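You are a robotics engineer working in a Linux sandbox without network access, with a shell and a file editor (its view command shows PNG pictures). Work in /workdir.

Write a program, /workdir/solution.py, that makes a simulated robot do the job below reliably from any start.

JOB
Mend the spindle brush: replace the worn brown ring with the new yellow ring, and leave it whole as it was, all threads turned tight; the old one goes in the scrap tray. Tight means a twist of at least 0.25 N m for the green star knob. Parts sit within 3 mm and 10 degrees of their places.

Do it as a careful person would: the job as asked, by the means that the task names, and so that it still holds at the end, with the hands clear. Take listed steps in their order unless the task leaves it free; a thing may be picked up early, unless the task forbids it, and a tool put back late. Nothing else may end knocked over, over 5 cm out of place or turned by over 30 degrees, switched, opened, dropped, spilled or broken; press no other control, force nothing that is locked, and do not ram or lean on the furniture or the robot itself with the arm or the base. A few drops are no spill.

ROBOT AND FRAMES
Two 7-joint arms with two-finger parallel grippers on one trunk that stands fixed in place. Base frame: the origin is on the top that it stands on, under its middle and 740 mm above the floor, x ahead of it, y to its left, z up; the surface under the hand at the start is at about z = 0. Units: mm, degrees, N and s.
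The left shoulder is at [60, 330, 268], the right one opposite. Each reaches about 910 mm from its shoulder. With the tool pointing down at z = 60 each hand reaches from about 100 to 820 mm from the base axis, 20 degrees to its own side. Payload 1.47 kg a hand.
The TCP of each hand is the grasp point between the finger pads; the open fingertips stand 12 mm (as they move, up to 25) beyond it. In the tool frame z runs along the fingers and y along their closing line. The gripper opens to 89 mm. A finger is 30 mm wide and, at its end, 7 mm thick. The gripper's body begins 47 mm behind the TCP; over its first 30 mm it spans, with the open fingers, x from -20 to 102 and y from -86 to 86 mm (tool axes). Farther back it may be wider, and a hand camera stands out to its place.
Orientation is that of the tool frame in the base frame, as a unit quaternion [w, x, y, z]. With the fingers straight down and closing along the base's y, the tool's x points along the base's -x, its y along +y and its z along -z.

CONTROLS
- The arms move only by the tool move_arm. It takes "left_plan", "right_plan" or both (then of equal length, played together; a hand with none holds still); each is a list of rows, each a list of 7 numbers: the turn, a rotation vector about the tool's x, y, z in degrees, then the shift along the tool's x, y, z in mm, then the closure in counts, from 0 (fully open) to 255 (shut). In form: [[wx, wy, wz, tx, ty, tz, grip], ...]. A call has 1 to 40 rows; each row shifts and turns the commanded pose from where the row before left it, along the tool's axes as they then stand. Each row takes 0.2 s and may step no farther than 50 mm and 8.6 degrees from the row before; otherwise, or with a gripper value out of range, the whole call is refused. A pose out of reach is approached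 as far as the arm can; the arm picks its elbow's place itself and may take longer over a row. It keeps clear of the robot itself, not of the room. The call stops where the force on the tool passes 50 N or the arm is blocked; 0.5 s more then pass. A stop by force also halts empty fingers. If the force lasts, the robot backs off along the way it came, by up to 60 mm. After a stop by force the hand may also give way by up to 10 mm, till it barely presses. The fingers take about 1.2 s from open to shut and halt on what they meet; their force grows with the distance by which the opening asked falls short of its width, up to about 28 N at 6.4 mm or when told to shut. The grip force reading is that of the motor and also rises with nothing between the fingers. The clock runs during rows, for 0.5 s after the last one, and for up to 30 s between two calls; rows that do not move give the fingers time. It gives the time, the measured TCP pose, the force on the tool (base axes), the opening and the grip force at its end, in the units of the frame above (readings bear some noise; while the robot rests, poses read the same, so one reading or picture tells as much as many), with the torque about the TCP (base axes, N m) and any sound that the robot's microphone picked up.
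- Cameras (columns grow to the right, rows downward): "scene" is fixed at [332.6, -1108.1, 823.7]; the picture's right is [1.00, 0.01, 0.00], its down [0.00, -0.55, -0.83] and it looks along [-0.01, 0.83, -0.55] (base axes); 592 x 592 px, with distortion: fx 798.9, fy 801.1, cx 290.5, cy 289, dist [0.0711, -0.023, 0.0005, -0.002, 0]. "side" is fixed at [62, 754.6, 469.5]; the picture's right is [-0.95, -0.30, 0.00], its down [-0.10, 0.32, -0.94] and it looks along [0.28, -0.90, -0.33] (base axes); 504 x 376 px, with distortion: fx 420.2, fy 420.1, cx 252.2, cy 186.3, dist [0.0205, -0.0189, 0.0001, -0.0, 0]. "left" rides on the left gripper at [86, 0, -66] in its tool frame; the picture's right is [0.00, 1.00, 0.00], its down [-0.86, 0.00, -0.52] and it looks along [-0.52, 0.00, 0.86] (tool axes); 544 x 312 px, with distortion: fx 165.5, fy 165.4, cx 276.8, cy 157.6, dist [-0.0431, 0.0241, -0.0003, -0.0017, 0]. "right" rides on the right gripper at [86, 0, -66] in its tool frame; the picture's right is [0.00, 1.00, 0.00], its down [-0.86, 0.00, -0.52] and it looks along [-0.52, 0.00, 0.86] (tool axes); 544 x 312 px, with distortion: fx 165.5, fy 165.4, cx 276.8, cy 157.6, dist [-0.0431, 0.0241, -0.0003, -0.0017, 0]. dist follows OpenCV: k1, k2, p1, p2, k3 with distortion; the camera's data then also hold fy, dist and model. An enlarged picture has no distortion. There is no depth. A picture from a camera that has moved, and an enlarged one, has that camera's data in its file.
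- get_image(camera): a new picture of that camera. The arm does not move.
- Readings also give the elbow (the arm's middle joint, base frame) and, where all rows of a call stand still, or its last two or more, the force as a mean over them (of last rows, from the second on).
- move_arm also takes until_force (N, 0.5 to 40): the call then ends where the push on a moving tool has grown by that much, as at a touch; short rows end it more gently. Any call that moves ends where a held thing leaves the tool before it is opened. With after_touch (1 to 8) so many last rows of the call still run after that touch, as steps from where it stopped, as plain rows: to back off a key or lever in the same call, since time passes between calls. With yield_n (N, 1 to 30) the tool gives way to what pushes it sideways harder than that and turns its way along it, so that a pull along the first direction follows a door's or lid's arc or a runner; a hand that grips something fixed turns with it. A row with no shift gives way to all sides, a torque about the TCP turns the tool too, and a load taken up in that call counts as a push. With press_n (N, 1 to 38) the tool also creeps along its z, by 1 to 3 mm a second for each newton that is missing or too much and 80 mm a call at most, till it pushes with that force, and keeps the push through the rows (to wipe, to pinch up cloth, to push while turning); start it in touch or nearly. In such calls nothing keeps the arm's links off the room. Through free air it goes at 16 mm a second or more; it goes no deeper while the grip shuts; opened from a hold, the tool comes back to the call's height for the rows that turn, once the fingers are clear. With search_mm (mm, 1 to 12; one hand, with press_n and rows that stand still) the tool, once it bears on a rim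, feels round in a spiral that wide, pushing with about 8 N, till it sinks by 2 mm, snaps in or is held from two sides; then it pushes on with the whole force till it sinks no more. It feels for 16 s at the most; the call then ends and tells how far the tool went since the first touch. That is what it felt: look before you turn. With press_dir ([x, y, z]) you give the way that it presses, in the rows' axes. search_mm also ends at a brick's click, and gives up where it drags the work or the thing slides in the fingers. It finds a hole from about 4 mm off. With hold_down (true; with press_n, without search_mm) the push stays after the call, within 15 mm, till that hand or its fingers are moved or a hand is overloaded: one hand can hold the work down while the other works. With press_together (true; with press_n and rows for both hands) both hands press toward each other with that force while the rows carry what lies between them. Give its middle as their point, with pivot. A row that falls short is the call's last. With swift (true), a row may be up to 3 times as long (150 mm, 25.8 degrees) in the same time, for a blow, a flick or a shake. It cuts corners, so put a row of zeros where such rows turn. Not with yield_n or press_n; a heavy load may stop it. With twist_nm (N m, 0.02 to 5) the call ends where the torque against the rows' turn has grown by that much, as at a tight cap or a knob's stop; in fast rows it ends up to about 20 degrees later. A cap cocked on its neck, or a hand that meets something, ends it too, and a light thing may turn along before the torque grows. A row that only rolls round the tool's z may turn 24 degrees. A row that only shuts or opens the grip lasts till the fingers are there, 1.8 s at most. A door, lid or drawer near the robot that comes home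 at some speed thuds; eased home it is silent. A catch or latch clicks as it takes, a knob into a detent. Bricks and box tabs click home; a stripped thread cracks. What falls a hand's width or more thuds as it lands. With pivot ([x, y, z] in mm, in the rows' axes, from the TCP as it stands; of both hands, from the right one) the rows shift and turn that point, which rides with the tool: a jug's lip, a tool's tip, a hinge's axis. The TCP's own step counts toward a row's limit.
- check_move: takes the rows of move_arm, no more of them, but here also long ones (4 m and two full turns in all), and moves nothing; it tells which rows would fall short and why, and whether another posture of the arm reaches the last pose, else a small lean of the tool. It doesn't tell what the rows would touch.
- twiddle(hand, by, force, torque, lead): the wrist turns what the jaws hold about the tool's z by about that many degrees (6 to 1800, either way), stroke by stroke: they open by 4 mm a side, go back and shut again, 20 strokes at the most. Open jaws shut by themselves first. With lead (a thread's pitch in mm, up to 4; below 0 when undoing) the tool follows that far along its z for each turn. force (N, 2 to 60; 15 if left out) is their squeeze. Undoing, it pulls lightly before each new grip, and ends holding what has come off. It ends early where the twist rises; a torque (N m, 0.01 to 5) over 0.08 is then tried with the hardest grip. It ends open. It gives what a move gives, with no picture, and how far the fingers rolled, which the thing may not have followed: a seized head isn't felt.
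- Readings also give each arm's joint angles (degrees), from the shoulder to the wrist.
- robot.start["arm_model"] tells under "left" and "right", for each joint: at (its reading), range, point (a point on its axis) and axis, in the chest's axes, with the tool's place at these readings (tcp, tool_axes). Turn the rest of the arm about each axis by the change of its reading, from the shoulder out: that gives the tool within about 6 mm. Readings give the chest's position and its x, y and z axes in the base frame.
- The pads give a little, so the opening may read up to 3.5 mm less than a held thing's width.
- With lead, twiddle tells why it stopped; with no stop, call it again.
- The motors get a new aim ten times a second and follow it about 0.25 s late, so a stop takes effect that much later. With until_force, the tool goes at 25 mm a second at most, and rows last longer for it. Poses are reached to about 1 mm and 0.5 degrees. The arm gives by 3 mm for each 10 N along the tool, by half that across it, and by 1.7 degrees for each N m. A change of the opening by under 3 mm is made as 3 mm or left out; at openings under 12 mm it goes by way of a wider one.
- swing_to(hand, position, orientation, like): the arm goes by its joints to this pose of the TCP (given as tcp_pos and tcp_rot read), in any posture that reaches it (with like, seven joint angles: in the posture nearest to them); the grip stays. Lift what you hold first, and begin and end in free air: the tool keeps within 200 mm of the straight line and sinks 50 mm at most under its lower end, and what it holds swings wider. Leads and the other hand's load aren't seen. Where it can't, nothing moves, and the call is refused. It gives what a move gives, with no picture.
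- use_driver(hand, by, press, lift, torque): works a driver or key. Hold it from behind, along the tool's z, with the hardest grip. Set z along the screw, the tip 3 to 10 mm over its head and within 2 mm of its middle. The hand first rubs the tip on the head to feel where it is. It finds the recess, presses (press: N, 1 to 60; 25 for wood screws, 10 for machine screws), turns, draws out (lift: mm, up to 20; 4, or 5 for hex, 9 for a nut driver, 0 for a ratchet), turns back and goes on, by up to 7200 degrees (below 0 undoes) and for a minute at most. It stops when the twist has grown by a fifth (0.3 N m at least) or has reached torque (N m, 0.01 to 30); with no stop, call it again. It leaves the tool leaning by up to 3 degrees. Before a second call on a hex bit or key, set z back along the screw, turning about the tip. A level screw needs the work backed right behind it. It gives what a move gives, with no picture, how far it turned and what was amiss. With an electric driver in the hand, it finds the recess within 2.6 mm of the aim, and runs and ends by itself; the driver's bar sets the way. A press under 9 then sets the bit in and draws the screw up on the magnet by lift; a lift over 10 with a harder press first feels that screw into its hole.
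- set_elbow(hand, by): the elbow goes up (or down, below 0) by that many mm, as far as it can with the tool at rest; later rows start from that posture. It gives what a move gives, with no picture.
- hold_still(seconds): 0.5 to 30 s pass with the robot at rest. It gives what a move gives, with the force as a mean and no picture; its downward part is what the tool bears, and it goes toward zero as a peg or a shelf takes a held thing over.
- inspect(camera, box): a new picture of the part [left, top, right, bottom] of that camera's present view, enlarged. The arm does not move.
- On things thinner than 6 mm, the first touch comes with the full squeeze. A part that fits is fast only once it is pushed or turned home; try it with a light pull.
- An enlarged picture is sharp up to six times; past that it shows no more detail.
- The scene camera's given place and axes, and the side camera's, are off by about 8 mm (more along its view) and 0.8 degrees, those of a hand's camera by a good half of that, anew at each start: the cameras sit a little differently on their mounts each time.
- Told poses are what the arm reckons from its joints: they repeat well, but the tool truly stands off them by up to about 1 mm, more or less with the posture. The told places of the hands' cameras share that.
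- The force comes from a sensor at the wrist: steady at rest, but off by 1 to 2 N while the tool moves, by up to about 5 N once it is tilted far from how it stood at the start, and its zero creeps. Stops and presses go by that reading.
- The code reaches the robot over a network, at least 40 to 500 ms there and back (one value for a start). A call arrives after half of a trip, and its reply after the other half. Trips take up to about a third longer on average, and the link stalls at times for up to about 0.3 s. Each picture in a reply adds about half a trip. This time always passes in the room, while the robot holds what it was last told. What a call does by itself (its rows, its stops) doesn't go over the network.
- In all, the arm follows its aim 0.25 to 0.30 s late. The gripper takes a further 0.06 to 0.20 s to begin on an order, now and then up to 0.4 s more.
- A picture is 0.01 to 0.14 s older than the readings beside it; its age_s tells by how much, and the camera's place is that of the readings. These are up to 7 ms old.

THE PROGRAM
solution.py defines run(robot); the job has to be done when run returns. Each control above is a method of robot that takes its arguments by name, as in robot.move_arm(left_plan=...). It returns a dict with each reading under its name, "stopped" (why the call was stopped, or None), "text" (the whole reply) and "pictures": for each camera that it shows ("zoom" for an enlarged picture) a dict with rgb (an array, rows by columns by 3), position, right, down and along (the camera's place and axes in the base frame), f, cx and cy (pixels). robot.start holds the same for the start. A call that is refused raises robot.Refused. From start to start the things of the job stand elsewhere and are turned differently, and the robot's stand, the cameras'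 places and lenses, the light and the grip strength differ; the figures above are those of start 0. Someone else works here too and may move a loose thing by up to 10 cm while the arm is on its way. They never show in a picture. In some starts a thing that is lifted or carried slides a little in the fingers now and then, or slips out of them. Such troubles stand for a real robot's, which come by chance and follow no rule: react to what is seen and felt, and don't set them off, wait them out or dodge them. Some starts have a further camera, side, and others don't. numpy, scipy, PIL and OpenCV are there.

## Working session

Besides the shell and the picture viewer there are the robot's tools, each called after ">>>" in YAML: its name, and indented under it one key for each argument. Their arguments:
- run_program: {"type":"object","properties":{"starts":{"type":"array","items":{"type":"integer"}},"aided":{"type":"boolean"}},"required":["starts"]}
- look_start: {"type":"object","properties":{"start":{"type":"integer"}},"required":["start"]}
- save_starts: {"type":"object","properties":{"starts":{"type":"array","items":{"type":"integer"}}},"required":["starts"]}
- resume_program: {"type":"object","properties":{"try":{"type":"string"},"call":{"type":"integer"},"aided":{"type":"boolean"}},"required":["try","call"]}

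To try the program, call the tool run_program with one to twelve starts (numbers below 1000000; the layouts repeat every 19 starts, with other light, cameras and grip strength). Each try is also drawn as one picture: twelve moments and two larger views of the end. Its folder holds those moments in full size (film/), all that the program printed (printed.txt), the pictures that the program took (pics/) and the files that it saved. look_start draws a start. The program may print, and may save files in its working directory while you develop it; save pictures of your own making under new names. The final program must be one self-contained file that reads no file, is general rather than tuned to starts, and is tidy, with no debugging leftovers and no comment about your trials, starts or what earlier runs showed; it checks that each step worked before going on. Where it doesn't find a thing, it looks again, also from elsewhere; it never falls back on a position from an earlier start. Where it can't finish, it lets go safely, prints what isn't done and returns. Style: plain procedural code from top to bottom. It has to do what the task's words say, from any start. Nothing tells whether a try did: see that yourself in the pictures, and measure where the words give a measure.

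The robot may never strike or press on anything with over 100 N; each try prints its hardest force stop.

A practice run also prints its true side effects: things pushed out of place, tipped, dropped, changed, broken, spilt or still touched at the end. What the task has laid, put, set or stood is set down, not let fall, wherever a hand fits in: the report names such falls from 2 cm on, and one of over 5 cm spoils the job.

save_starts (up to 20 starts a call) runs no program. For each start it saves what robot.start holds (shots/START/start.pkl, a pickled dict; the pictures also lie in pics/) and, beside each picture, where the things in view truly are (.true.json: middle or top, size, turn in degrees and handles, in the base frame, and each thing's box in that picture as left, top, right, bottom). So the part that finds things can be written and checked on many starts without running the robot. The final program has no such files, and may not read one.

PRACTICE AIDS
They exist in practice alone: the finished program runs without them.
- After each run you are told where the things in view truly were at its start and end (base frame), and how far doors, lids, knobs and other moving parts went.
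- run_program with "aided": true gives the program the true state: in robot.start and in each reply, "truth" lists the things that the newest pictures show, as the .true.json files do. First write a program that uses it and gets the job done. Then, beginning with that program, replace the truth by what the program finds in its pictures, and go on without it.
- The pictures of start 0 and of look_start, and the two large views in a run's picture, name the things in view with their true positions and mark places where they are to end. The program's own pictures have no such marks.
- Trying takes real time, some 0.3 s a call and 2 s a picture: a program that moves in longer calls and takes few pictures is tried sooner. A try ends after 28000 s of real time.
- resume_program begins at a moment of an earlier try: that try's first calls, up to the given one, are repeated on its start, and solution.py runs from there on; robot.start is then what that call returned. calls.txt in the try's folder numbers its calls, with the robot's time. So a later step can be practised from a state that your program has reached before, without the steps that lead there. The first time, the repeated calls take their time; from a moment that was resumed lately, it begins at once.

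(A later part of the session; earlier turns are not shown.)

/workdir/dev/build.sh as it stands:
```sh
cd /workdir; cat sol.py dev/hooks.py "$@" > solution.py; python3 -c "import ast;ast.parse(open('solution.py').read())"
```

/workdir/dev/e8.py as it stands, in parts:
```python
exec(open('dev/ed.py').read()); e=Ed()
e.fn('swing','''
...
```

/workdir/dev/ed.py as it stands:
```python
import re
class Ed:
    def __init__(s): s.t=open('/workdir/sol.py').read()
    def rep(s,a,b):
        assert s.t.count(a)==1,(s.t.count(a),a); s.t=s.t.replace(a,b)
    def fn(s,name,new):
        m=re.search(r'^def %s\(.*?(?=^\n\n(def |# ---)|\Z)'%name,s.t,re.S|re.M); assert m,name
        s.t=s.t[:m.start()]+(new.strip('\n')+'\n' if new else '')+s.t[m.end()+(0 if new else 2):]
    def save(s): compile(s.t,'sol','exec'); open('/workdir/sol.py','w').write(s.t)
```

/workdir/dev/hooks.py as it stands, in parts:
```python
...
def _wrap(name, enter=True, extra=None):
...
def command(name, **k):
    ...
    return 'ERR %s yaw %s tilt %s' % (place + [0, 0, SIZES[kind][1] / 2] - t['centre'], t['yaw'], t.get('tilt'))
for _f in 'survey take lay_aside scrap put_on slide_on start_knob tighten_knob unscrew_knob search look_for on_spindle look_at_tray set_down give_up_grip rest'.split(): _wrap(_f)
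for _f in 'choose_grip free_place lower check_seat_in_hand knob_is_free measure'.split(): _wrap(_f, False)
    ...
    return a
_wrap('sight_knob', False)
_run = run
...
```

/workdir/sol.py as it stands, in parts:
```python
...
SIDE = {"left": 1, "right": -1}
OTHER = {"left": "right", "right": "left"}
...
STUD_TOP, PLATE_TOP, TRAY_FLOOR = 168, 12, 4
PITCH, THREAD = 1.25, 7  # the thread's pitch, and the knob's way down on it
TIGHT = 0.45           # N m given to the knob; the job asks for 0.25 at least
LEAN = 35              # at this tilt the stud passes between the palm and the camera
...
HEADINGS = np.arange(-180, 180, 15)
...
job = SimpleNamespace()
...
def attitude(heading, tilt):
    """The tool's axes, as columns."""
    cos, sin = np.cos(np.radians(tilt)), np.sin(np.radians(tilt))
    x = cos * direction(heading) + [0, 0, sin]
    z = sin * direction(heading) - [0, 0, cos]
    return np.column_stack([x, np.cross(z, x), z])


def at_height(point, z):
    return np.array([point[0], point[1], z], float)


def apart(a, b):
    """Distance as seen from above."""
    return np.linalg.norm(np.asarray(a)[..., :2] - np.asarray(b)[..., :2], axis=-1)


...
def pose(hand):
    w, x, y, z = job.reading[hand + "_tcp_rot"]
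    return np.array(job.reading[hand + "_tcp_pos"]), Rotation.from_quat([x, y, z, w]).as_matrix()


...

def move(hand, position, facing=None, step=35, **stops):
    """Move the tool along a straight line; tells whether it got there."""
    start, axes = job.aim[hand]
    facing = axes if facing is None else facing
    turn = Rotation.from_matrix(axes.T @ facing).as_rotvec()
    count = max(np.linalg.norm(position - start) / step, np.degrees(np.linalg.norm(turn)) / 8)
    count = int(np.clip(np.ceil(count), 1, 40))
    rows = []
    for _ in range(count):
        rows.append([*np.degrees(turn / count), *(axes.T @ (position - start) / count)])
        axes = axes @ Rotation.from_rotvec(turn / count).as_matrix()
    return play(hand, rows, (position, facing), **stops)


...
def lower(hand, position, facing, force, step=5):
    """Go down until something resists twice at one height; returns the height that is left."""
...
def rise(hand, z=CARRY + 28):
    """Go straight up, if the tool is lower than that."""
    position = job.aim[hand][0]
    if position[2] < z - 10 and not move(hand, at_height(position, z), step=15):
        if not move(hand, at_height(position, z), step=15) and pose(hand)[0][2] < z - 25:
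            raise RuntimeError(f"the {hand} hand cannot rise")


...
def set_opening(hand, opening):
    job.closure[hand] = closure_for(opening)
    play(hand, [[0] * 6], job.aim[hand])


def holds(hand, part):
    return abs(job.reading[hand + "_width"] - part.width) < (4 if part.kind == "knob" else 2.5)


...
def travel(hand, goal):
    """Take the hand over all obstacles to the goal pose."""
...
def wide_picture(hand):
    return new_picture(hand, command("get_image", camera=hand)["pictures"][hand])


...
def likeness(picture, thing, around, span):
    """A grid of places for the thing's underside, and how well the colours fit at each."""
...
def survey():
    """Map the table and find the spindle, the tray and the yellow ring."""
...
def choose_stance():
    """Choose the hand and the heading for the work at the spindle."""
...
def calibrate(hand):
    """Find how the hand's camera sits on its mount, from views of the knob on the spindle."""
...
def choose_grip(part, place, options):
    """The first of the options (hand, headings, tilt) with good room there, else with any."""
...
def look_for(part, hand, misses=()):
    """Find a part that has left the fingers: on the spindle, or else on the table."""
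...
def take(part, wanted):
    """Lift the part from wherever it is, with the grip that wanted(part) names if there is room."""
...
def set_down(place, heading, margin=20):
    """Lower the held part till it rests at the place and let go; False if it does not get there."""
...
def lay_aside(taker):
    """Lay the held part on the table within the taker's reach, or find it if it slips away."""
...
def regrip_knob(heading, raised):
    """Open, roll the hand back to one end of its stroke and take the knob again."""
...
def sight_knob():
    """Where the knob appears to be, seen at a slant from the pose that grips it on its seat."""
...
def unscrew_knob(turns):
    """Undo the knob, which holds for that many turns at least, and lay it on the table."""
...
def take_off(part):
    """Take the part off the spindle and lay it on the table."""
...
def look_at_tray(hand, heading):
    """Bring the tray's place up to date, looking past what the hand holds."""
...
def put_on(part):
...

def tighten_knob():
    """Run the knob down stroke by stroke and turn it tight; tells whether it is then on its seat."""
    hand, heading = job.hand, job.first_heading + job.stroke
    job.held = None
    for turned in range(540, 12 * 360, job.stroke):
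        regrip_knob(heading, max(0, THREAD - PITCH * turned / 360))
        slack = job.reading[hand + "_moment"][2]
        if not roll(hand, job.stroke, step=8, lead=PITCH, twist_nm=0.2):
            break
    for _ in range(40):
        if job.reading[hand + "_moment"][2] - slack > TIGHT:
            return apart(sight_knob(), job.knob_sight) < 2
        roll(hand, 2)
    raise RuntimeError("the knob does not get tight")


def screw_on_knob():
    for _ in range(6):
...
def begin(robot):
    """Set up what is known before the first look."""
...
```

```bash
cd /workdir && cat > dev/e9.py <<'EOF'
exec(open('dev/ed.py').read()); e=Ed()
e.fn('play','''
def play(hand, poses, **stops):
    """Lead the tool through the poses, a row for each; tells whether it got to the last one."""
    position, facing = job.aim[hand]
    plan = []
    for next_position, next_facing in poses:
        # Rows count in tenths, so each one makes up for the rounding of those before it.
        turn = Rotation.from_matrix(facing.T @ next_facing).as_rotvec(degrees=True).round(1)
        shift = (facing.T @ (next_position - position)).round(1)
        plan.append([*turn.tolist(), *shift.tolist(), job.closure[hand]])
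        position = position + facing @ shift
        facing = facing @ Rotation.from_rotvec(turn, degrees=True).as_matrix()
    stopped = command("move_arm", **{hand + "_plan": plan}, **stops)["stopped"]
    reached = pose(hand)
    arrived = (not stopped and np.linalg.norm(reached[0] - position) < 5
               and Rotation.from_matrix(reached[1].T @ facing).magnitude() < np.radians(4))
    job.aim[hand] = (position, facing) if arrived else reached
    return arrived
''')
e.fn('move','''
def move(hand, position, facing=None, step=35, **stops):
    """Move the tool along a straight line; tells whether it got there."""
    start, axes = job.aim[hand]
    turn = np.zeros(3) if facing is None else Rotation.from_matrix(axes.T @ facing).as_rotvec()
    count = max(np.linalg.norm(position - start) / step, np.degrees(np.linalg.norm(turn)) / 8)
    shares = np.linspace(0, 1, int(np.clip(np.ceil(count), 1, 40)) + 1)[1:]
    return play(hand, [(start + share * (position - start),
                        axes @ Rotation.from_rotvec(share * turn).as_matrix())
                       for share in shares], **stops)
''')
e.fn('roll','''
def roll(hand, angle, step=23, lead=0, **stops):
    """Roll the tool about its own z; with the fingers down, > 0 is clockwise from above.

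    With lead, the tool advances that far for each full turn, as on a thread.
    """
    start, axes = job.aim[hand]
    turns = np.linspace(0, angle, int(abs(angle) / step) + 2)[1:]
    return play(hand, [(start + lead * turn / 360 * axes[:, 2],
                        axes @ Rotation.from_euler("z", turn, degrees=True).as_matrix())
                       for turn in turns], **stops)
''')
e.rep("    play(hand, [[0] * 6], job.aim[hand])","    play(hand, [job.aim[hand]])")
e.fn('tighten_knob','''
def tighten_knob():
    """Run the knob down stroke by stroke and turn it tight; tells whether it sits on its seat."""
    hand, heading = job.hand, job.first_heading + job.stroke
    job.held = None
    for turned in range(540, 12 * 360, job.stroke):
        regrip_knob(heading, max(0, THREAD - PITCH * turned / 360))
        slack = job.reading[hand + "_moment"][2]
        if roll(hand, job.stroke, step=8, lead=PITCH, twist_nm=0.2):
            continue
        for _ in range(20):
            roll(hand, 1.5)
            if job.reading[hand + "_moment"][2] - slack > TIGHT:
                if command("hold_still", seconds=0.5)[hand + "_moment"][2] - slack > TIGHT:
                    return apart(sight_knob(), job.knob_sight) < 2
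    raise RuntimeError("the knob does not get tight")
''')
e.rep('TIGHT = 0.45 ','TIGHT = 0.4  ')
e.fn('scrap','''
def lies_in_tray(ring, hand):
    """Look down from where the hand is whether the ring lies within the tray."""
    picture = wide_picture(hand)
    places, scores = likeness(picture, job.tray, ring.place, 45)
    return scores.max() > 0.4 and likeness(picture, ring, ring.place, 25)[1].max() > 0.4


def scrap(ring):
    """Put the worn ring into the tray, by way of the table if only the other arm reaches it."""
    options = [(hand, HEADINGS, tilt) for tilt in (LEAN, 0) for hand in (job.hand, OTHER[job.hand])]
    for _ in range(8):
        floor = at_height(job.tray.place, TRAY_FLOOR)
        grip = choose_grip(ring, floor, options)
        if not grip:
            raise RuntimeError("neither arm reaches into the scrap tray")
        if not job.held:
            take(ring, lambda part: (grip[0], HEADINGS, grip[2]))
        hand = job.held.hand
        direct = choose_grip(ring, floor, [(hand, HEADINGS, job.held.tilt)])
        if not direct:
            lay_aside(grip[0])
            continue
        look_at_tray(hand, direct[1])
        if apart(job.tray.place, floor) < 25:
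            if set_down(at_height(job.tray.place, TRAY_FLOOR), direct[1], margin=14):
                if lies_in_tray(ring, hand):
                    return
        if job.held and not holds(hand, ring):
            look_for(ring, hand)
    raise RuntimeError("the brown ring does not get into the scrap tray")
''')
e.fn('run','''
def let_go():
    """Lay down whatever is still held, as far as that can be done, and draw both hands clear."""
    with suppress(RuntimeError, job.robot.Refused):
        if job.held:
            rise(job.held.hand)
            lay_aside(job.held.hand)
    for hand in SIDE:
        with suppress(RuntimeError, job.robot.Refused):
            if job.held and job.held.hand == hand and holds(hand, job.held.part):
                lower(hand, at_height(pose(hand)[0], 10), None, 4)
            set_opening(hand, 80)
            rise(hand)


def run(robot):
    begin(robot)
    undone = ["the brown ring is not in the scrap tray", "the yellow ring is not on the spindle",
              "the brush is not whole", "the knob is not tight"]
    try:
        survey()
        choose_stance()
        calibrate(OTHER[job.hand])
        calibrate(job.hand)
        for part in job.stack:
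            part.place, part.mounted = at_height(job.axis, part.seat), True
        job.knob_axis = job.axis
        job.knob_sight = sight_knob()
        unscrew_knob(5)
        for part in job.stack[:-1]:
            take_off(part)
        scrap(job.brown)
        undone.pop(0)
        put_on(job.yellow)
        undone.pop(0)
        for part in reversed(job.stack[1:-1]):
            put_on(part)
        screw_on_knob()
        undone.clear()
        rise(job.hand)
    except (RuntimeError, robot.Refused) as trouble:
        print(f"Stopped: {trouble}.")
        let_go()
    if undone:
        print("Not done: " + "; ".join(undone) + ".")
    else:
        print("The brush is mended and the worn ring is in the scrap tray.")
''')
e.save()
t=open('dev/hooks.py').read()
t=t.replace("_wrap('sight_knob', False)","_wrap('sight_knob', False); _wrap('lies_in_tray', False); _wrap('let_go')")
open('dev/hooks.py','w').write(t)
EOF
python3 dev/e9.py && sh dev/build.sh && cat > dev/sum.sh <<'EOF'
# summary of notable events in run folders
for d in "$@"; do echo "== $d $(cat $d/printed.txt | tr '\n' ' ')"; grep "False\|! \|> look_for\|> search\|on_spindle\|give_up\|Error\|N$\|sound\|heard\|force on the tool pass\|blocked\|> slide_on [1-9]\|> let_go" $d/log.txt | grep -v "knob_is_free\|give_up_grip knob" | cut -c1-150 | sed 's/  */ /g' | head -${N:-14}; done
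EOF
```

```text
(no output)
```

>>> run_program:
  starts: [21,23,24,25,27,28,29,30]

```text
start 21: the program ran to its end; ended at 699 s after 331 calls; force stops 0; side effects: none; picture: runs/014_start21/film.png
truly, at the start (base frame, mm): black ring middle [223.0, -120.0, 32.0], turned -90.0 degrees; black ring middle [223.0, -120.0, 58.0], turned -90.0 degrees; yellow ring middle [114.0, -225.0, 8.0], turned 139.0 degrees; white ring middle [223.0, -120.0, 110.0], turned -90.0 degrees; white ring middle [223.0, -120.0, 136.0], turned -90.0 degrees; silver flange middle [223.0, -120.0, 149.0], turned -90.0 degrees; green star knob middle [223.0, -120.0, 164.0], turned -90.0 degrees; worn brown ring middle [223.0, -120.0, 84.0], turned -90.0 degrees; brush scrap top [250.0, 165.0, 4.0], turned -87.0 degrees; leaflet middle [505.0, 7.0, 133.0], turned -70.0 degrees
truly, at the end (base frame, mm): black ring middle [223.0, -120.0, 32.0], turned -90.0 degrees; black ring middle [223.0, -120.0, 58.0], turned -90.0 degrees; yellow ring middle [223.0, -120.0, 84.0], turned 0.0 degrees; white ring middle [223.0, -120.0, 110.0], turned -90.0 degrees; white ring middle [223.0, -120.0, 136.0], turned -90.0 degrees; silver flange middle [223.0, -121.0, 149.0], turned -90.0 degrees; green star knob middle [223.0, -120.0, 164.0], turned 116.0 degrees; worn brown ring middle [247.0, 166.0, 12.0], turned -90.0 degrees; brush scrap top [250.0, 165.0, 4.0], turned -87.0 degrees; leaflet middle [505.0, 7.0, 133.0], turned -70.0 degrees; scrap tray middle [250.0, 165.0, 15.0], turned -87.0 degrees
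The brush is mended and the worn ring is in the scrap tray.

start 23: the program ran to its end; ended at 743 s after 342 calls; force stops 0; side effects: none; picture: runs/014_start23/film.png
truly, at the start (base frame, mm): black ring middle [173.0, 130.0, 32.0], turned -90.0 degrees; red spacer middle [173.0, 130.0, 45.0], turned -90.0 degrees; black ring middle [173.0, 130.0, 58.0], turned -90.0 degrees; red spacer middle [173.0, 130.0, 71.0], turned -90.0 degrees; yellow ring middle [236.0, 42.0, 8.0], turned 146.0 degrees; red spacer middle [173.0, 130.0, 97.0], turned -90.0 degrees; white ring middle [173.0, 130.0, 110.0], turned -90.0 degrees; red spacer middle [173.0, 130.0, 123.0], turned -90.0 degrees; white ring middle [173.0, 130.0, 136.0], turned -90.0 degrees; silver flange middle [173.0, 130.0, 149.0], turned -90.0 degrees; green star knob middle [173.0, 130.0, 164.0], turned -90.0 degrees; worn brown ring middle [173.0, 130.0, 84.0], turned -90.0 degrees; brush scrap top [200.0, 415.0, 4.0], turned -87.0 degrees; scrap tray middle [200.0, 415.0, 15.0], turned -87.0 degrees
truly, at the end (base frame, mm): black ring middle [173.0, 130.0, 32.0], turned -90.0 degrees; red spacer middle [173.0, 130.0, 45.0], turned -90.0 degrees; black ring middle [173.0, 130.0, 58.0], turned -90.0 degrees; red spacer middle [173.0, 130.0, 71.0], turned -90.0 degrees; yellow ring middle [173.0, 130.0, 84.0], turned 180.0 degrees; red spacer middle [173.0, 129.0, 97.0], turned -120.0 degrees; white ring middle [173.0, 130.0, 110.0], turned -90.0 degrees; red spacer middle [173.0, 130.0, 123.0], turned -90.0 degrees; white ring middle [173.0, 130.0, 136.0], turned -90.0 degrees; silver flange middle [174.0, 130.0, 149.0], turned -91.0 degrees; green star knob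 middle [173.0, 130.0, 164.0], turned 7.0 degrees; worn brown ring middle [203.0, 414.0, 12.0], turned 16.0 degrees; brush scrap top [200.0, 415.0, 4.0], turned -87.0 degrees; scrap tray middle [200.0, 415.0, 15.0], turned -87.0 degrees; leaflet middle [525.0, 81.0, 133.0], turned -92.0 degrees
The brush is mended and the worn ring is in the scrap tray.

start 24: the program ran to its end; ended at 48 s after 40 calls; force stops 0; side effects: none; picture: runs/014_start24/film.png
truly, at the start (base frame, mm): black ring middle [223.0, 180.0, 32.0], turned -90.0 degrees; black ring middle [223.0, 180.0, 58.0], turned -90.0 degrees; yellow ring middle [83.0, 137.0, 8.0], turned -30.0 degrees; white ring middle [223.0, 180.0, 110.0], turned -90.0 degrees; white ring middle [223.0, 180.0, 136.0], turned -90.0 degrees; silver flange middle [223.0, 180.0, 149.0], turned -90.0 degrees; green star knob middle [223.0, 180.0, 164.0], turned -90.0 degrees; worn brown ring middle [223.0, 180.0, 84.0], turned -90.0 degrees; brush scrap top [250.0, 465.0, 4.0], turned -87.0 degrees; leaflet middle [567.0, 202.0, 133.0], turned -107.0 degrees; scrap tray middle [250.0, 465.0, 15.0], turned -87.0 degrees
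truly, at the end (base frame, mm): black ring middle [223.0, 180.0, 32.0], turned -90.0 degrees; black ring middle [223.0, 180.0, 58.0], turned -90.0 degrees; yellow ring middle [83.0, 137.0, 8.0], turned -30.0 degrees; white ring middle [223.0, 180.0, 110.0], turned -90.0 degrees; white ring middle [223.0, 180.0, 136.0], turned -90.0 degrees; silver flange middle [223.0, 180.0, 149.0], turned -90.0 degrees; green star knob middle [223.0, 180.0, 164.0], turned -90.0 degrees; worn brown ring middle [223.0, 180.0, 84.0], turned -90.0 degrees; brush scrap top [250.0, 465.0, 4.0], turned -87.0 degrees; leaflet middle [567.0, 202.0, 133.0], turned -107.0 degrees; scrap tray middle [250.0, 465.0, 15.0], turned -87.0 degrees
Stopped: the right arm finds no clear way.
Not done: the brown ring is not in the scrap tray; the yellow ring is not on the spindle; the brush is not whole; the knob is not tight.

start 25: the program ran to its end; ended at 48 s after 41 calls; force stops 0; side effects: none; picture: runs/014_start25/film.png
truly, at the start (base frame, mm): black ring middle [223.0, 180.0, 32.0], turned -90.0 degrees; red spacer middle [223.0, 180.0, 45.0], turned -90.0 degrees; black ring middle [223.0, 180.0, 58.0], turned -90.0 degrees; red spacer middle [223.0, 180.0, 71.0], turned -90.0 degrees; yellow ring middle [56.0, 108.0, 8.0], turned 105.0 degrees; red spacer middle [223.0, 180.0, 97.0], turned -90.0 degrees; white ring middle [223.0, 180.0, 110.0], turned -90.0 degrees; red spacer middle [223.0, 180.0, 123.0], turned -90.0 degrees; white ring middle [223.0, 180.0, 136.0], turned -90.0 degrees; silver flange middle [223.0, 180.0, 149.0], turned -90.0 degrees; green star knob middle [223.0, 180.0, 164.0], turned -90.0 degrees; worn brown ring middle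 [223.0, 180.0, 84.0], turned -90.0 degrees; brush scrap top [250.0, 465.0, 4.0], turned -87.0 degrees; leaflet middle [484.0, 70.0, 133.0], turned -80.0 degrees; scrap tray middle [250.0, 465.0, 15.0], turned -87.0 degrees
truly, at the end (base frame, mm): black ring middle [223.0, 180.0, 32.0], turned -90.0 degrees; red spacer middle [223.0, 180.0, 45.0], turned -90.0 degrees; black ring middle [223.0, 180.0, 58.0], turned -90.0 degrees; red spacer middle [223.0, 180.0, 71.0], turned -90.0 degrees; yellow ring middle [56.0, 108.0, 8.0], turned 105.0 degrees; red spacer middle [223.0, 180.0, 97.0], turned -90.0 degrees; white ring middle [223.0, 180.0, 110.0], turned -90.0 degrees; red spacer middle [223.0, 180.0, 123.0], turned -90.0 degrees; white ring middle [223.0, 180.0, 136.0], turned -90.0 degrees; silver flange middle [223.0, 180.0, 149.0], turned -90.0 degrees; green star knob middle [223.0, 180.0, 164.0], turned -90.0 degrees; worn brown ring middle [223.0, 180.0, 84.0], turned -90.0 degrees; brush scrap top [250.0, 465.0, 4.0], turned -87.0 degrees; leaflet middle [484.0, 70.0, 133.0], turned -80.0 degrees; scrap tray middle [250.0, 465.0, 15.0], turned -87.0 degrees
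Stopped: the right arm finds no clear way.
Not done: the brown ring is not in the scrap tray; the yellow ring is not on the spindle; the brush is not whole; the knob is not tight.

start 27: the program ran to its end; ended at 760 s after 353 calls; force stops 0; side effects: none; picture: runs/014_start27/film.png
truly, at the start (base frame, mm): black ring middle [223.0, -120.0, 32.0], turned -90.0 degrees; black ring middle [223.0, -120.0, 58.0], turned -90.0 degrees; red spacer middle [223.0, -120.0, 71.0], turned -90.0 degrees; yellow ring middle [224.0, -245.0, 8.0], turned 175.0 degrees; red spacer middle [223.0, -120.0, 97.0], turned -90.0 degrees; white ring middle [223.0, -120.0, 110.0], turned -90.0 degrees; red spacer middle [223.0, -120.0, 123.0], turned -90.0 degrees; white ring middle [223.0, -120.0, 136.0], turned -90.0 degrees; silver flange middle [223.0, -120.0, 149.0], turned -90.0 degrees; green star knob middle [223.0, -120.0, 164.0], turned -90.0 degrees; worn brown ring middle [223.0, -120.0, 84.0], turned -90.0 degrees; brush scrap top [250.0, 165.0, 4.0], turned -87.0 degrees; leaflet middle [543.0, -142.0, 133.0], turned -90.0 degrees
truly, at the end (base frame, mm): black ring middle [223.0, -120.0, 32.0], turned -90.0 degrees; black ring middle [223.0, -120.0, 58.0], turned -90.0 degrees; red spacer middle [223.0, -120.0, 71.0], turned -90.0 degrees; yellow ring middle [223.0, -120.0, 84.0], turned 180.0 degrees; red spacer middle [223.0, -121.0, 97.0], turned -135.0 degrees; white ring middle [223.0, -120.0, 110.0], turned -90.0 degrees; red spacer middle [223.0, -121.0, 123.0], turned -105.0 degrees; white ring middle [223.0, -120.0, 136.0], turned -90.0 degrees; silver flange middle [223.0, -120.0, 149.0], turned -75.0 degrees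; green star knob middle [223.0, -120.0, 164.0], turned 32.0 degrees; worn brown ring middle [251.0, 161.0, 12.0], turned -15.0 degrees; brush scrap top [250.0, 165.0, 4.0], turned -87.0 degrees; leaflet middle [543.0, -142.0, 133.0], turned -90.0 degrees; scrap tray middle [250.0, 165.0, 15.0], turned -87.0 degrees
The brush is mended and the worn ring is in the scrap tray.

start 28: the program ran to its end; ended at 44 s after 44 calls; force stops 0; side effects: none; picture: runs/014_start28/film.png
truly, at the start (base frame, mm): black ring middle [173.0, 230.0, 32.0], turned -90.0 degrees; black ring middle [173.0, 230.0, 58.0], turned -90.0 degrees; yellow ring middle [68.0, 80.0, 8.0], turned 96.0 degrees; white ring middle [173.0, 230.0, 110.0], turned -90.0 degrees; white ring middle [173.0, 230.0, 136.0], turned -90.0 degrees; silver flange middle [173.0, 230.0, 149.0], turned -90.0 degrees; green star knob middle [173.0, 230.0, 164.0], turned -90.0 degrees; worn brown ring middle [173.0, 230.0, 84.0], turned -90.0 degrees; brush scrap top [200.0, 515.0, 4.0], turned -87.0 degrees; leaflet middle [535.0, 117.0, 133.0], turned -89.0 degrees
truly, at the end (base frame, mm): black ring middle [173.0, 230.0, 32.0], turned -90.0 degrees; black ring middle [173.0, 230.0, 58.0], turned -90.0 degrees; yellow ring middle [68.0, 80.0, 8.0], turned 96.0 degrees; white ring middle [173.0, 230.0, 110.0], turned -90.0 degrees; white ring middle [173.0, 230.0, 136.0], turned -90.0 degrees; silver flange middle [173.0, 230.0, 149.0], turned -90.0 degrees; green star knob middle [173.0, 230.0, 164.0], turned -90.0 degrees; worn brown ring middle [173.0, 230.0, 84.0], turned -90.0 degrees; brush scrap top [200.0, 515.0, 4.0], turned -87.0 degrees
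Stopped: the right arm finds no clear way.
Not done: the brown ring is not in the scrap tray; the yellow ring is not on the spindle; the brush is not whole; the knob is not tight.

start 29: the program ran to its end; ended at 660 s after 350 calls; force stops 0; side effects: none; picture: runs/014_start29/film.png
truly, at the start (base frame, mm): black ring middle [223.0, 30.0, 32.0], turned -90.0 degrees; black ring middle [223.0, 30.0, 58.0], turned -90.0 degrees; yellow ring middle [152.0, -139.0, 8.0], turned 95.0 degrees; white ring middle [223.0, 30.0, 110.0], turned -90.0 degrees; white ring middle [223.0, 30.0, 136.0], turned -90.0 degrees; silver flange middle [223.0, 30.0, 149.0], turned -90.0 degrees; green star knob middle [223.0, 30.0, 164.0], turned -90.0 degrees; worn brown ring middle [223.0, 30.0, 84.0], turned -90.0 degrees; brush scrap top [250.0, 315.0, 4.0], turned -87.0 degrees; leaflet middle [585.0, 125.0, 133.0], turned -86.0 degrees; scrap tray middle [250.0, 315.0, 15.0], turned -87.0 degrees
truly, at the end (base frame, mm): black ring middle [223.0, 30.0, 32.0], turned -90.0 degrees; black ring middle [223.0, 30.0, 58.0], turned -90.0 degrees; red spacer middle [223.0, 30.0, 71.0], turned -90.0 degrees; yellow ring middle [223.0, 30.0, 84.0], turned 87.0 degrees; red spacer middle [223.0, 29.0, 97.0], turned -90.0 degrees; white ring middle [223.0, 30.0, 110.0], turned -90.0 degrees; red spacer middle [223.0, 30.0, 123.0], turned -89.0 degrees; white ring middle [223.0, 30.0, 136.0], turned -90.0 degrees; silver flange middle [223.0, 29.0, 149.0], turned -90.0 degrees; green star knob middle [223.0, 30.0, 164.0], turned -23.0 degrees; worn brown ring middle [252.0, 312.0, 12.0], turned -30.0 degrees; brush scrap top [250.0, 315.0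, 4.0], turned -87.0 degrees; scrap tray middle [250.0, 315.0, 15.0], turned -87.0 degrees; leaflet middle [585.0, 125.0, 133.0], turned -86.0 degrees
The brush is mended and the worn ring is in the scrap tray.

start 30: the program ran to its end; ended at 502 s after 242 calls; force stops 0; side effects: none; picture: runs/014_start30/film.png
truly, at the start (base frame, mm): black ring middle [223.0, 80.0, 32.0], turned -90.0 degrees; black ring middle [223.0, 80.0, 58.0], turned -90.0 degrees; yellow ring middle [122.0, -191.0, 8.0], turned -108.0 degrees; white ring middle [223.0, 80.0, 110.0], turned -90.0 degrees; white ring middle [223.0, 80.0, 136.0], turned -90.0 degrees; silver flange middle [223.0, 80.0, 149.0], turned -90.0 degrees; green star knob middle [223.0, 80.0, 164.0], turned -90.0 degrees; worn brown ring middle [223.0, 80.0, 84.0], turned -90.0 degrees; brush scrap top [250.0, 365.0, 4.0], turned -87.0 degrees; leaflet middle [498.0, -34.0, 133.0], turned -87.0 degrees; scrap tray middle [250.0, 365.0, 15.0], turned -87.0 degrees
truly, at the end (base frame, mm): black ring middle [223.0, 80.0, 32.0], turned -90.0 degrees; black ring middle [223.0, 80.0, 58.0], turned -90.0 degrees; red spacer middle [223.0, 80.0, 71.0], turned -90.0 degrees; yellow ring middle [157.0, -274.0, 8.0], turned -106.0 degrees; red spacer middle [327.0, 233.0, 5.0], turned -30.0 degrees; white ring middle [256.0, -128.0, 8.0], turned -60.0 degrees; red spacer middle [138.0, 184.0, 5.0], turned -121.0 degrees; white ring middle [185.0, -56.0, 8.0], turned -90.0 degrees; silver flange middle [233.0, 209.0, 5.0], turned -60.0 degrees; green star knob middle [279.0, -32.0, 10.0], turned -101.0 degrees; worn brown ring middle [251.0, 363.0, 12.0], turned -16.0 degrees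; brush scrap top [250.0, 365.0, 4.0], turned -87.0 degrees; leaflet middle [498.0, -34.0, 133.0], turned -87.0 degrees
Stopped: there is no room to grip the yellow ring.
Not done: the yellow ring is not on the spindle; the brush is not whole; the knob is not tight.
```

```bash
cd /workdir; f() { grep -v "likeness\|> rest\|< measure\|fit_edges" runs/$1/log.txt; }; f 014_start24 | tail -42 | cut -c1-150; echo; f 014_start28 | grep -n "stance\|calibrate\|REFUS\|!" | cut -c1-150; f 014_start28 | tail -24 | cut -c1-150
```

```text
  12.8   . 6 get_image
  12.8   < spot pic scrap tray = True [256.5 465.    0. ]
  12.8   < spot pic yellow ring = True [ 83. 134.   0.]
  12.8  < choose_stance = None ('left', np.int64(-150), np.int64(165), np.int64(315))
  12.8  > calibrate right
  17.1    . 7 sw l [303.8 419.6 442.3] F [0.1 0.2 0.1] Mz -0.01 w 0.0 J -28 -26 0 105 8 114 -72 
  19.4    . 8 sw l [131.7 600.4 449.5] F [ 0.2 -0.1  0.2] Mz -0.01 w 0.0 J -72 -32 -2 109 -1 103 1 
  25.1   . 9 sw r [221.8 179.3 240.3] F [ 0.2  0.1 -0.1] Mz 0.01 w 0.0 J 70 12 2 100 -1 68 103 
  26.9   . 10 mo r [222.1 179.2 239.9] F [ 0.   0.1 -0.1] Mz 0.01 w 74.5 J 70 12 2 100 -1 68 103 
  26.9   . 11 inspect
  28.6   . 12 sw r [222.5 179.6 399.9] F [0.  0.1 0. ] Mz 0.0 w 74.5 J 70 14 4 70 -1 95 103 
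  34.1   . 13 sw r [222.2 178.6 399.8] F [-0.2 -0.1  0. ] Mz 0.0 w 74.5 J 71 14 2 70 0 95 -137 
  34.1   REFUSED 13 swing_to it found no way there; nothing moved
  35.3   . 14 sw r [225.  187.8 321.3] F [-0.2  0.5  0.1] Mz 0.01 w 74.5 J 70 13 3 85 -1 82 -137 
  35.3   REFUSED 14 swing_to it found no way there; nothing moved
  36.4   . 15 sw r [224.4 186.1 280. ] F [-0.4  0.1 -0.7] Mz 0.0 w 74.5 J 69 13 4 93 -1 75 -137 
  36.4   REFUSED 15 swing_to it found no way there; nothing moved
  36.4   REFUSED 15 swing_to it found no way there; nothing moved
  37.6   . 16 sw r [224.1 185.7 320.6] F [-0.2 -0.1  0.1] Mz 0.0 w 74.5 J 69 13 4 86 -1 81 -137 
  38.5   . 17 sw r [222.1 179.  319.6] F [-0.3  0.1  0.1] Mz 0.01 w 74.5 J 69 11 4 88 -1 81 -137 
  38.5   REFUSED 17 swing_to it found no way there; nothing moved
  39.6   . 18 sw r [222.7 180.9 280.4] F [-0.2 -0.1  0.1] Mz 0.0 w 74.5 J 68 12 5 94 -1 75 -137 
  39.6   REFUSED 18 swing_to it found no way there; nothing moved
  39.6   REFUSED 18 swing_to it found no way there; nothing moved
  39.6   REFUSED 18 swing_to it found no way there; nothing moved
  41.2   . 19 sw r [222.8 180.8 400.2] F [-0.2  0.1 -0.4] Mz 0.0 w 74.5 J 67 15 6 70 -2 96 -137 
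  42.1   . 20 sw r [222.1 178.8 400.2] F [-0.2  0.  -0.1] Mz 0.0 w 74.5 J 67 15 6 70 -1 95 -137 
  42.1   REFUSED 20 swing_to it found no way there; nothing moved
  43.3   . 21 sw r [225.4 188.5 321.4] F [-0.3 -0.1 -0.2] Mz 0.0 w 74.5 J 71 13 2 85 0 82 -137 
  43.3   REFUSED 21 swing_to it found no way there; nothing moved
  44.4   . 22 sw r [224.7 186.1 280.1] F [ 0.1  0.1 -0.3] Mz 0.02 w 74.5 J 70 13 2 92 0 75 -137 
  44.4   REFUSED 22 swing_to it found no way there; nothing moved
  44.4   REFUSED 22 swing_to it found no way there; nothing moved
  44.4   REFUSED 22 swing_to it found no way there; nothing moved
  44.4   REFUSED 22 swing_to it found no way there; nothing moved
  44.4   REFUSED 22 swing_to it found no way there; nothing moved
  44.4   REFUSED 22 swing_to it found no way there; nothing moved
  44.4   ! calibrate RuntimeError('the right arm finds no clear way')
  44.4  > let_go
  47.0   . 23 mo l [132.3 600.4 449.6] F [0.1 0.1 0. ] Mz -0.01 w 80.1 J -72 -32 -2 109 -1 103 1 
  48.3   . 24 mo r [224.3 186.2 280.3] F [-0.1 -0.2  0. ] Mz 0.0 w 80.4 J 70 13 2 93 0 75 -137 
  48.3  END

10:   7.3  < choose_stance = None ('left', np.int64(-165), np.int64(-165), np.int64(270))
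11:   7.3  > calibrate right
18:  20.5   REFUSED 12 swing_to it found no way there; nothing moved
20:  22.2   REFUSED 13 swing_to it found no way there; nothing moved
22:  23.4   REFUSED 14 swing_to it found no way there; nothing moved
24:  24.5   REFUSED 15 swing_to it found no way there; nothing moved
26:  25.6   REFUSED 16 swing_to it found no way there; nothing moved
28:  26.6   REFUSED 17 swing_to it found no way there; nothing moved
30:  27.6   REFUSED 18 swing_to it found no way there; nothing moved
32:  28.6   REFUSED 19 swing_to it found no way there; nothing moved
37:  35.1   REFUSED 23 swing_to it found no way there; nothing moved
39:  36.3   REFUSED 24 swing_to it found no way there; nothing moved
41:  37.5   REFUSED 25 swing_to it found no way there; nothing moved
44:  40.4   REFUSED 27 swing_to it found no way there; nothing moved
45:  40.4   REFUSED 27 swing_to it found no way there; nothing moved
46:  40.4   REFUSED 27 swing_to it found no way there; nothing moved
47:  40.4   REFUSED 27 swing_to it found no way there; nothing moved
48:  40.4   ! calibrate RuntimeError('the right arm finds no clear way')
  27.6   . 18 sw r [212.6 213.4 319.8] F [0.2 0.8 0.1] Mz 0.01 w 75.2 J 64 -5 7 120 21 34 -34 
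  27.6   REFUSED 18 swing_to it found no way there; nothing moved
  28.6   . 19 sw r [211.6 212.8 319.6] F [0.3 1.1 0.2] Mz 0.01 w 75.2 J 64 -5 7 121 21 33 -34 
  28.6   REFUSED 19 swing_to it found no way there; nothing moved
  29.8   . 20 sw r [211.7 212.8 319.5] F [0.5 1.1 0.1] Mz 0.03 w 75.2 J 64 -5 7 121 21 33 -34 
  31.4   . 21 sw r [313.5  37.2 388.4] F [0.2 0.6 0.2] Mz -0.01 w 75.2 J 51 -19 0 115 10 68 -16 
  32.9   . 22 sw r [ 302.7 -190.2  449.8] F [-0.1  0.1  0.5] Mz 0.0 w 75.2 J 29 -33 0 110 0 103 0 
  35.1   . 23 sw r [314.1  37.3 388.8] F [0.3 0.5 0.3] Mz 0.0 w 75.2 J 50 -19 1 115 10 68 -16 
  35.1   REFUSED 23 swing_to it found no way there; nothing moved
  36.3   . 24 sw r [271.7 136.7 354.4] F [0.3 0.6 0.1] Mz 0.0 w 75.2 J 60 -12 2 118 15 50 -24 
  36.3   REFUSED 24 swing_to it found no way there; nothing moved
  37.5   . 25 sw r [243.5 177.4 337.9] F [0.4 1.  0.3] Mz 0.02 w 75.2 J 62 -9 4 120 18 41 -28 
  37.5   REFUSED 25 swing_to it found no way there; nothing moved
  39.5   . 26 sw r [243.4 177.5 400.3] F [0.4 0.9 0.1] Mz 0.01 w 75.2 J 61 -10 4 111 16 51 -25 
  40.4   . 27 sw r [210.8 213.2 399.9] F [0.3 1.3 0.2] Mz 0.02 w 75.2 J 64 -8 7 111 17 44 -28 
  40.4   REFUSED 27 swing_to it found no way there; nothing moved
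  40.4   REFUSED 27 swing_to it found no way there; nothing moved
  40.4   REFUSED 27 swing_to it found no way there; nothing moved
  40.4   REFUSED 27 swing_to it found no way there; nothing moved
  40.4   ! calibrate RuntimeError('the right arm finds no clear way')
  40.4  > let_go
  42.7   . 28 mo l [ 60.3 610.4 450. ] F [0.1 0.  0. ] Mz 0.0 w 80.4 J -86 -32 -2 109 -1 103 1 
  43.7   . 29 mo r [211.  212.9 399.9] F [0.4 1.  0.3] Mz 0.02 w 80.0 J 64 -8 7 111 17 44 -28 
  43.7  END
```

```bash
cd /workdir && f() { grep -v "likeness\|> rest\|< measure" runs/$1/log.txt; }; f 014_start30 | sed -n '/> put_on/,$p' | cut -c1-170; sh dev/sum.sh runs/014_start{21,23,27,29}
```

```text
 391.0  > put_on yellow ring
 391.0   > take yellow ring 
 391.0    < choose_grip yellow ring [ 114.5 -191.5    0. ] ((left,_,35),(left,_,35),(right,_,35),(left,_,15)) = (right,-180,35) 
 396.0     . 168 sw l [302.6 470.5 450.1] F [ 0.   0.5 -0.2] Mz 0.0 w 68.4 J -29 -32 -1 109 0 103 0 
 400.2    . 169 sw r [ 117.  -191.4  241.4] F [ 0.3 -0.1  0.1] Mz 0.01 w 75.1 J 34 -46 0 154 19 102 -147 
 402.3    . 170 mo r [ 117.4 -192.4   72.5] F [0.3 0.  0.2] Mz 0.01 w 75.1 J 37 -25 1 171 23 65 -158 
 402.3    . 171 inspect
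 402.3    > look_for yellow ring right ([ 114.5 -191.5    0. ])
 404.2     . 172 mo r [ 117.3 -192.5   72.5] F [ 0.2 -0.1  0. ] Mz -0.01 w 75.1 J 37 -25 1 171 23 65 -158 
 407.6     . 173 mo r [ 117.6 -191.8  243.6] F [ 0.2 -0.1  0.1] Mz -0.01 w 75.1 J 34 -46 0 153 19 102 -147 
 407.6     > search yellow ring right ([ 114.5 -191.5    0. ])
 407.6      . 174 get_image
 407.6      < spot pic yellow ring ([ 114.5 -191.5    0. ]) = True [ 153. -272.    0.]
 407.6     < search = True 
 407.6    < choose_grip yellow ring [ 153. -272.    0.] ((left,_,35),(left,_,35),(right,_,35),(left,_,15)) = (left,-135,35) 
 413.0     . 175 sw r [ 340.1 -330.2  449.9] F [-0.2  0.   0.2] Mz 0.01 w 75.1 J 0 -32 0 109 0 103 0 
 415.4    . 176 sw l [459.   92.7 370.2] F [0.  0.7 0. ] Mz 0.0 w 68.4 J 21 -8 0 106 20 77 -43 
 418.3    . 177 sw l [ 156.  -269.5  241.6] F [0.2 0.4 0. ] Mz -0.01 w 68.4 J 69 16 3 103 40 52 -86 
 420.4    . 178 mo l [ 154.8 -270.5  187.2] F [0.2 0.4 0. ] Mz -0.01 w 74.4 J 69 19 4 107 43 45 -91 
 420.4    < choose_grip yellow ring [ 153. -272.    0.] ((left,_,35),(left,_,35),(right,_,35),(left,_,15)) = (left,-120,35) 
 422.6    . 179 mo l [ 154.7 -270.1  243.1] F [ 0.1  0.4 -0.1] Mz 0.0 w 74.4 J 68 15 4 103 40 51 -85 
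 422.6    REFUSED 179 swing_to it found no way there; nothing moved
 422.6    REFUSED 179 swing_to it found no way there; nothing moved
 422.6    REFUSED 179 swing_to it found no way there; nothing moved
 422.6    REFUSED 179 swing_to it found no way there; nothing moved
 425.9    . 180 sw l [ 154.5 -270.1  320.4] F [0.1 0.3 0.3] Mz 0.0 w 74.4 J 67 12 4 95 35 60 -78 
 427.3    . 181 sw l [ 154.6 -269.8  319.5] F [-0.2  0.4  0.2] Mz 0.01 w 74.4 J 70 7 4 104 33 48 -64 
 427.3    REFUSED 181 swing_to it found no way there; nothing moved
 427.3    REFUSED 181 swing_to it found no way there; nothing moved
 427.3    REFUSED 181 swing_to it found no way there; nothing moved
 427.3    REFUSED 181 swing_to it found no way there; nothing moved
 430.5    . 182 sw l [ 154.  -269.7  400.4] F [0.1 0.4 0. ] Mz -0.01 w 74.4 J 69 6 4 92 29 59 -57 
 430.5    REFUSED 182 swing_to it found no way there; nothing moved
 432.2    . 183 sw l [ 151.8 -278.3  323. ] F [ 0.1  0.3 -0.1] Mz 0.0 w 74.4 J 68 9 6 102 33 49 -64 
 432.2    REFUSED 183 swing_to it found no way there; nothing moved
 432.2    REFUSED 183 swing_to it found no way there; nothing moved
 432.2    REFUSED 183 swing_to it found no way there; nothing moved
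 435.2    . 184 sw l [ 151.7 -278.2  480.2] F [ 0.1  0.2 -0.2] Mz -0.01 w 74.4 J 67 11 7 74 26 71 -51 
 436.4    . 185 sw l [ 154.2 -269.4  479.7] F [ 0.1  0.4 -0.2] Mz 0.0 w 74.4 J 66 9 7 76 25 71 -51 
 436.4    REFUSED 185 swing_to it found no way there; nothing moved
 438.4    . 186 sw l [ 150.5 -290.1  365.9] F [ 0.2  0.1 -0.1] Mz -0.03 w 74.4 J 71 10 2 94 33 55 -61 
 438.4    REFUSED 186 swing_to it found no way there; nothing moved
 438.4    REFUSED 186 swing_to it found no way there; nothing moved
 440.6    . 187 sw l [ 150.5 -289.7  335.4] F [0.4 0.2 0. ] Mz -0.05 w 74.9 J 71 10 3 98 34 51 -64 
 440.6    REFUSED 187 swing_to it found no way there; nothing moved
 440.6    < choose_grip yellow ring [ 153. -272.    0.] ((left,_,35),(left,_,35),(right,_,35),(left,_,15)) = (left,-150,35) 
 442.5    . 188 sw l [ 150.5 -289.6  335. ] F [0.3 0.2 0.1] Mz -0.03 w 74.4 J 71 10 3 98 34 51 -64 
 444.2    . 189 sw l [ 155.8 -270.4  320. ] F [ 0.2  0.3 -0.3] Mz -0.01 w 74.4 J 64 20 6 84 34 73 -90 
 445.6    . 190 sw l [ 155.3 -270.7  241.2] F [ 0.2  0.2 -0.2] Mz -0.01 w 74.4 J 67 22 3 93 38 64 -97 
 446.9    . 191 mo l [ 155.4 -270.3  191.9] F [0.4 0.3 0. ] Mz -0.01 w 74.4 J 66 24 4 97 39 59 -101 
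 446.9    < choose_grip yellow ring [ 153. -272.    0.] ((left,_,35),(left,_,35),(right,_,35),(left,_,15)) = (left,-165,35) 
 449.2    . 192 mo l [ 155.3 -270.6  243.4] F [0.1 0.1 0. ] Mz -0.01 w 74.4 J 66 21 5 93 37 64 -96 
 450.8    . 193 sw l [ 155.7 -271.4  242.3] F [ 0.4  0.4 -0.5] Mz 0.01 w 74.4 J 66 29 3 81 34 77 -106 
 452.1    . 194 mo l [ 155.6 -270.7  190.9] F [0.4 0.1 0. ] Mz -0.02 w 74.4 J 66 31 4 86 35 71 -110 
 452.1    < choose_grip yellow ring [ 153. -272.    0.] ((left,_,35),(left,_,35),(right,_,35),(left,_,15)) = (left,165,35) 
 454.4    . 195 mo l [ 155.2 -271.1  243. ] F [ 0.   0.  -0.2] Mz -0.02 w 74.4 J 67 29 2 81 35 77 -106 
 454.4    REFUSED 195 swing_to it found no way there; nothing moved
 454.4    REFUSED 195 swing_to it found no way there; nothing moved
 454.4    REFUSED 195 swing_to it found no way there; nothing moved
 457.1    . 196 sw l [ 154.9 -275.6  245.1] F [0.3 0.  0.1] Mz -0.03 w 74.9 J 67 32 3 76 34 81 -108 
 457.1    REFUSED 196 swing_to it found no way there; nothing moved
 457.1    REFUSED 196 swing_to it found no way there; nothing moved
 457.1    REFUSED 196 swing_to it found no way there; nothing moved
 457.1    REFUSED 196 swing_to it found no way there; nothing moved
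 457.1    REFUSED 196 swing_to it found no way there; nothing moved
 457.1    REFUSED 196 swing_to it found no way there; nothing moved
 457.1    REFUSED 196 swing_to it found no way there; nothing moved
 457.1    REFUSED 196 swing_to it found no way there; nothing moved
 457.1    REFUSED 196 swing_to it found no way there; nothing moved
 457.1    REFUSED 196 swing_to it found no way there; nothing moved
 457.1    REFUSED 196 swing_to it found no way there; nothing moved
 457.1    REFUSED 196 swing_to it found no way there; nothing moved
 463.7    . 197 sw l [ 154.1 -276.6  255.2] F [ 0.1  0.2 -0.2] Mz 0.0 w 74.4 J 67 32 3 74 33 82 -107 
 463.7    REFUSED 197 swing_to it found no way there; nothing moved
 463.7    < choose_grip yellow ring [ 153. -272.    0.] ((left,_,35),(left,_,35),(right,_,35),(left,_,15)) = (right,-105,35) 
 467.8     . 198 sw l [463.2 108.1 389.1] F [ 0.2  0.3 -0.1] Mz 0.0 w 74.4 J 24 0 -4 92 17 92 -54 
 471.0     . 199 sw l [303.4 469.3 449.9] F [ 0.4  0.3 -0.4] Mz 0.01 w 74.4 J -29 -32 -1 109 0 103 1 
 475.4    . 200 sw r [ 153.7 -269.7  242. ] F [0.1 0.2 0.2] Mz 0.0 w 75.1 J 57 -47 0 153 -10 107 162 
 478.0    . 201 mo r [ 154.3 -269.7  102.8] F [-0.1  0.3  0.3] Mz 0.02 w 75.1 J 23 -41 38 170 8 77 148 
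 478.0    < choose_grip yellow ring [ 153. -272.    0.] ((left,_,35),(left,_,35),(right,_,35),(left,_,15)) = (right,165,35) 
 481.4    . 202 mo r [ 153.6 -269.6  243.8] F [-0.1  0.3 -0.1] Mz 0.01 w 75.1 J 23 -54 27 153 -1 105 139 
 488.6    . 203 sw r [ 155.6 -272.8  242. ] F [-0.2 -0.3  0. ] Mz -0.03 w 75.1 J 6 -48 -1 153 11 107 -160 
 489.7    . 204 mo r [ 156.1 -272.2  216.2] F [-0.1 -0.3  0.3] Mz -0.02 w 75.1 J 6 -47 -1 157 11 103 -161 
 489.7    < choose_grip yellow ring [ 153. -272.    0.] ((left,_,35),(left,_,35),(right,_,35),(left,_,15)) = (right,-180,35) 
 491.4    . 205 mo r [ 155.2 -272.4  243.4] F [-0.2 -0.2  0. ] Mz -0.02 w 75.1 J 6 -48 -2 153 11 107 -159 
 492.8    . 206 sw r [ 155.7 -271.3  242.4] F [ 0.1 -0.2  0.2] Mz 0.0 w 75.1 J 13 -45 0 152 8 107 -167 
 494.8    . 207 mo r [ 156.  -273.   102.6] F [ 0.  -0.5 -0.1] Mz -0.03 w 75.1 J 18 -32 -5 169 6 77 -168 
 494.8    < choose_grip yellow ring [ 153. -272.    0.] ((left,_,35),(left,_,35),(right,_,35),(left,_,15)) = None 
 494.8    ! take RuntimeError('there is no room to grip the yellow ring')
 494.8   ! put_on RuntimeError('there is no room to grip the yellow ring')
 494.8  > let_go
 497.4   . 208 mo l [303.  470.6 449.7] F [ 0.3  0.3 -0.2] Mz 0.02 w 80.4 J -29 -32 -1 109 0 103 0 
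 498.8   . 209 mo r [ 155.7 -272.9  102.6] F [-0.2 -0.2  0. ] Mz -0.01 w 79.9 J 18 -32 -5 169 6 77 -168 
 501.8   . 210 mo r [ 155.  -273.3  243.7] F [0.  0.  0.2] Mz 0.02 w 79.9 J 21 -46 -7 152 6 107 -162 
 501.8  END
== runs/014_start21 The brush is mended and the worn ring is in the scrap tray. 
== runs/014_start23 The brush is mended and the worn ring is in the scrap tray. 
== runs/014_start27 The brush is mended and the worn ring is in the scrap tray. 
== runs/014_start29 The brush is mended and the worn ring is in the scrap tray. 
```

```bash
cd /workdir && cat > dev/probe.py <<'EOF'


def run(robot):
    import pickle
    begin(robot)
    job.stack=[]; job.things=[]
    job.room[:] = 1000
    rng = np.random.default_rng(1)
    out = []
    def rows_to(cur, poses):
        p, R = cur; plan = []
        for q, S in poses:
            plan.append([*Rotation.from_matrix(R.T @ S).as_rotvec(degrees=True).tolist(), *(R.T @ (q - p)).tolist(), 40])
            p, R = q, S
        return plan
    for hand, s in SIDE.items(): set_opening(hand, 75)
    travel('left', (np.array([340., 330, 450]), attitude(0, 0)))
    travel('right', (np.array([340., -330, 450]), attitude(0, 0)))
    travel('left', (np.array([330., -150, 300]), attitude(-120, 35)))
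    cur = pose('left')
    for z in (300, 60):
        poses = [(np.array([330., -150, z]), attitude(-135, 35))] + [(np.array([330 - 8. * i, -150 - 5.5 * i, z]), attitude(-135, 35)) for i in range(1, 34)]
        r = robot.check_move(left_plan=rows_to(cur, poses))
        print(r['text'], list(r))
    travel('left', (np.array([260., 330, 300]), attitude(170, 35)))
    cur = pose('left')
    poses = [(np.array([260., 330, 30]), attitude(170, 35))] + [(np.array([260 - 6. * i, 330, 30]), attitude(170, 35)) for i in range(1, 30)]
    r = robot.check_move(left_plan=rows_to(cur, poses))
    print(r['text'])
EOF
cat sol.py dev/probe.py > solution.py
```

```text
(no output)
```

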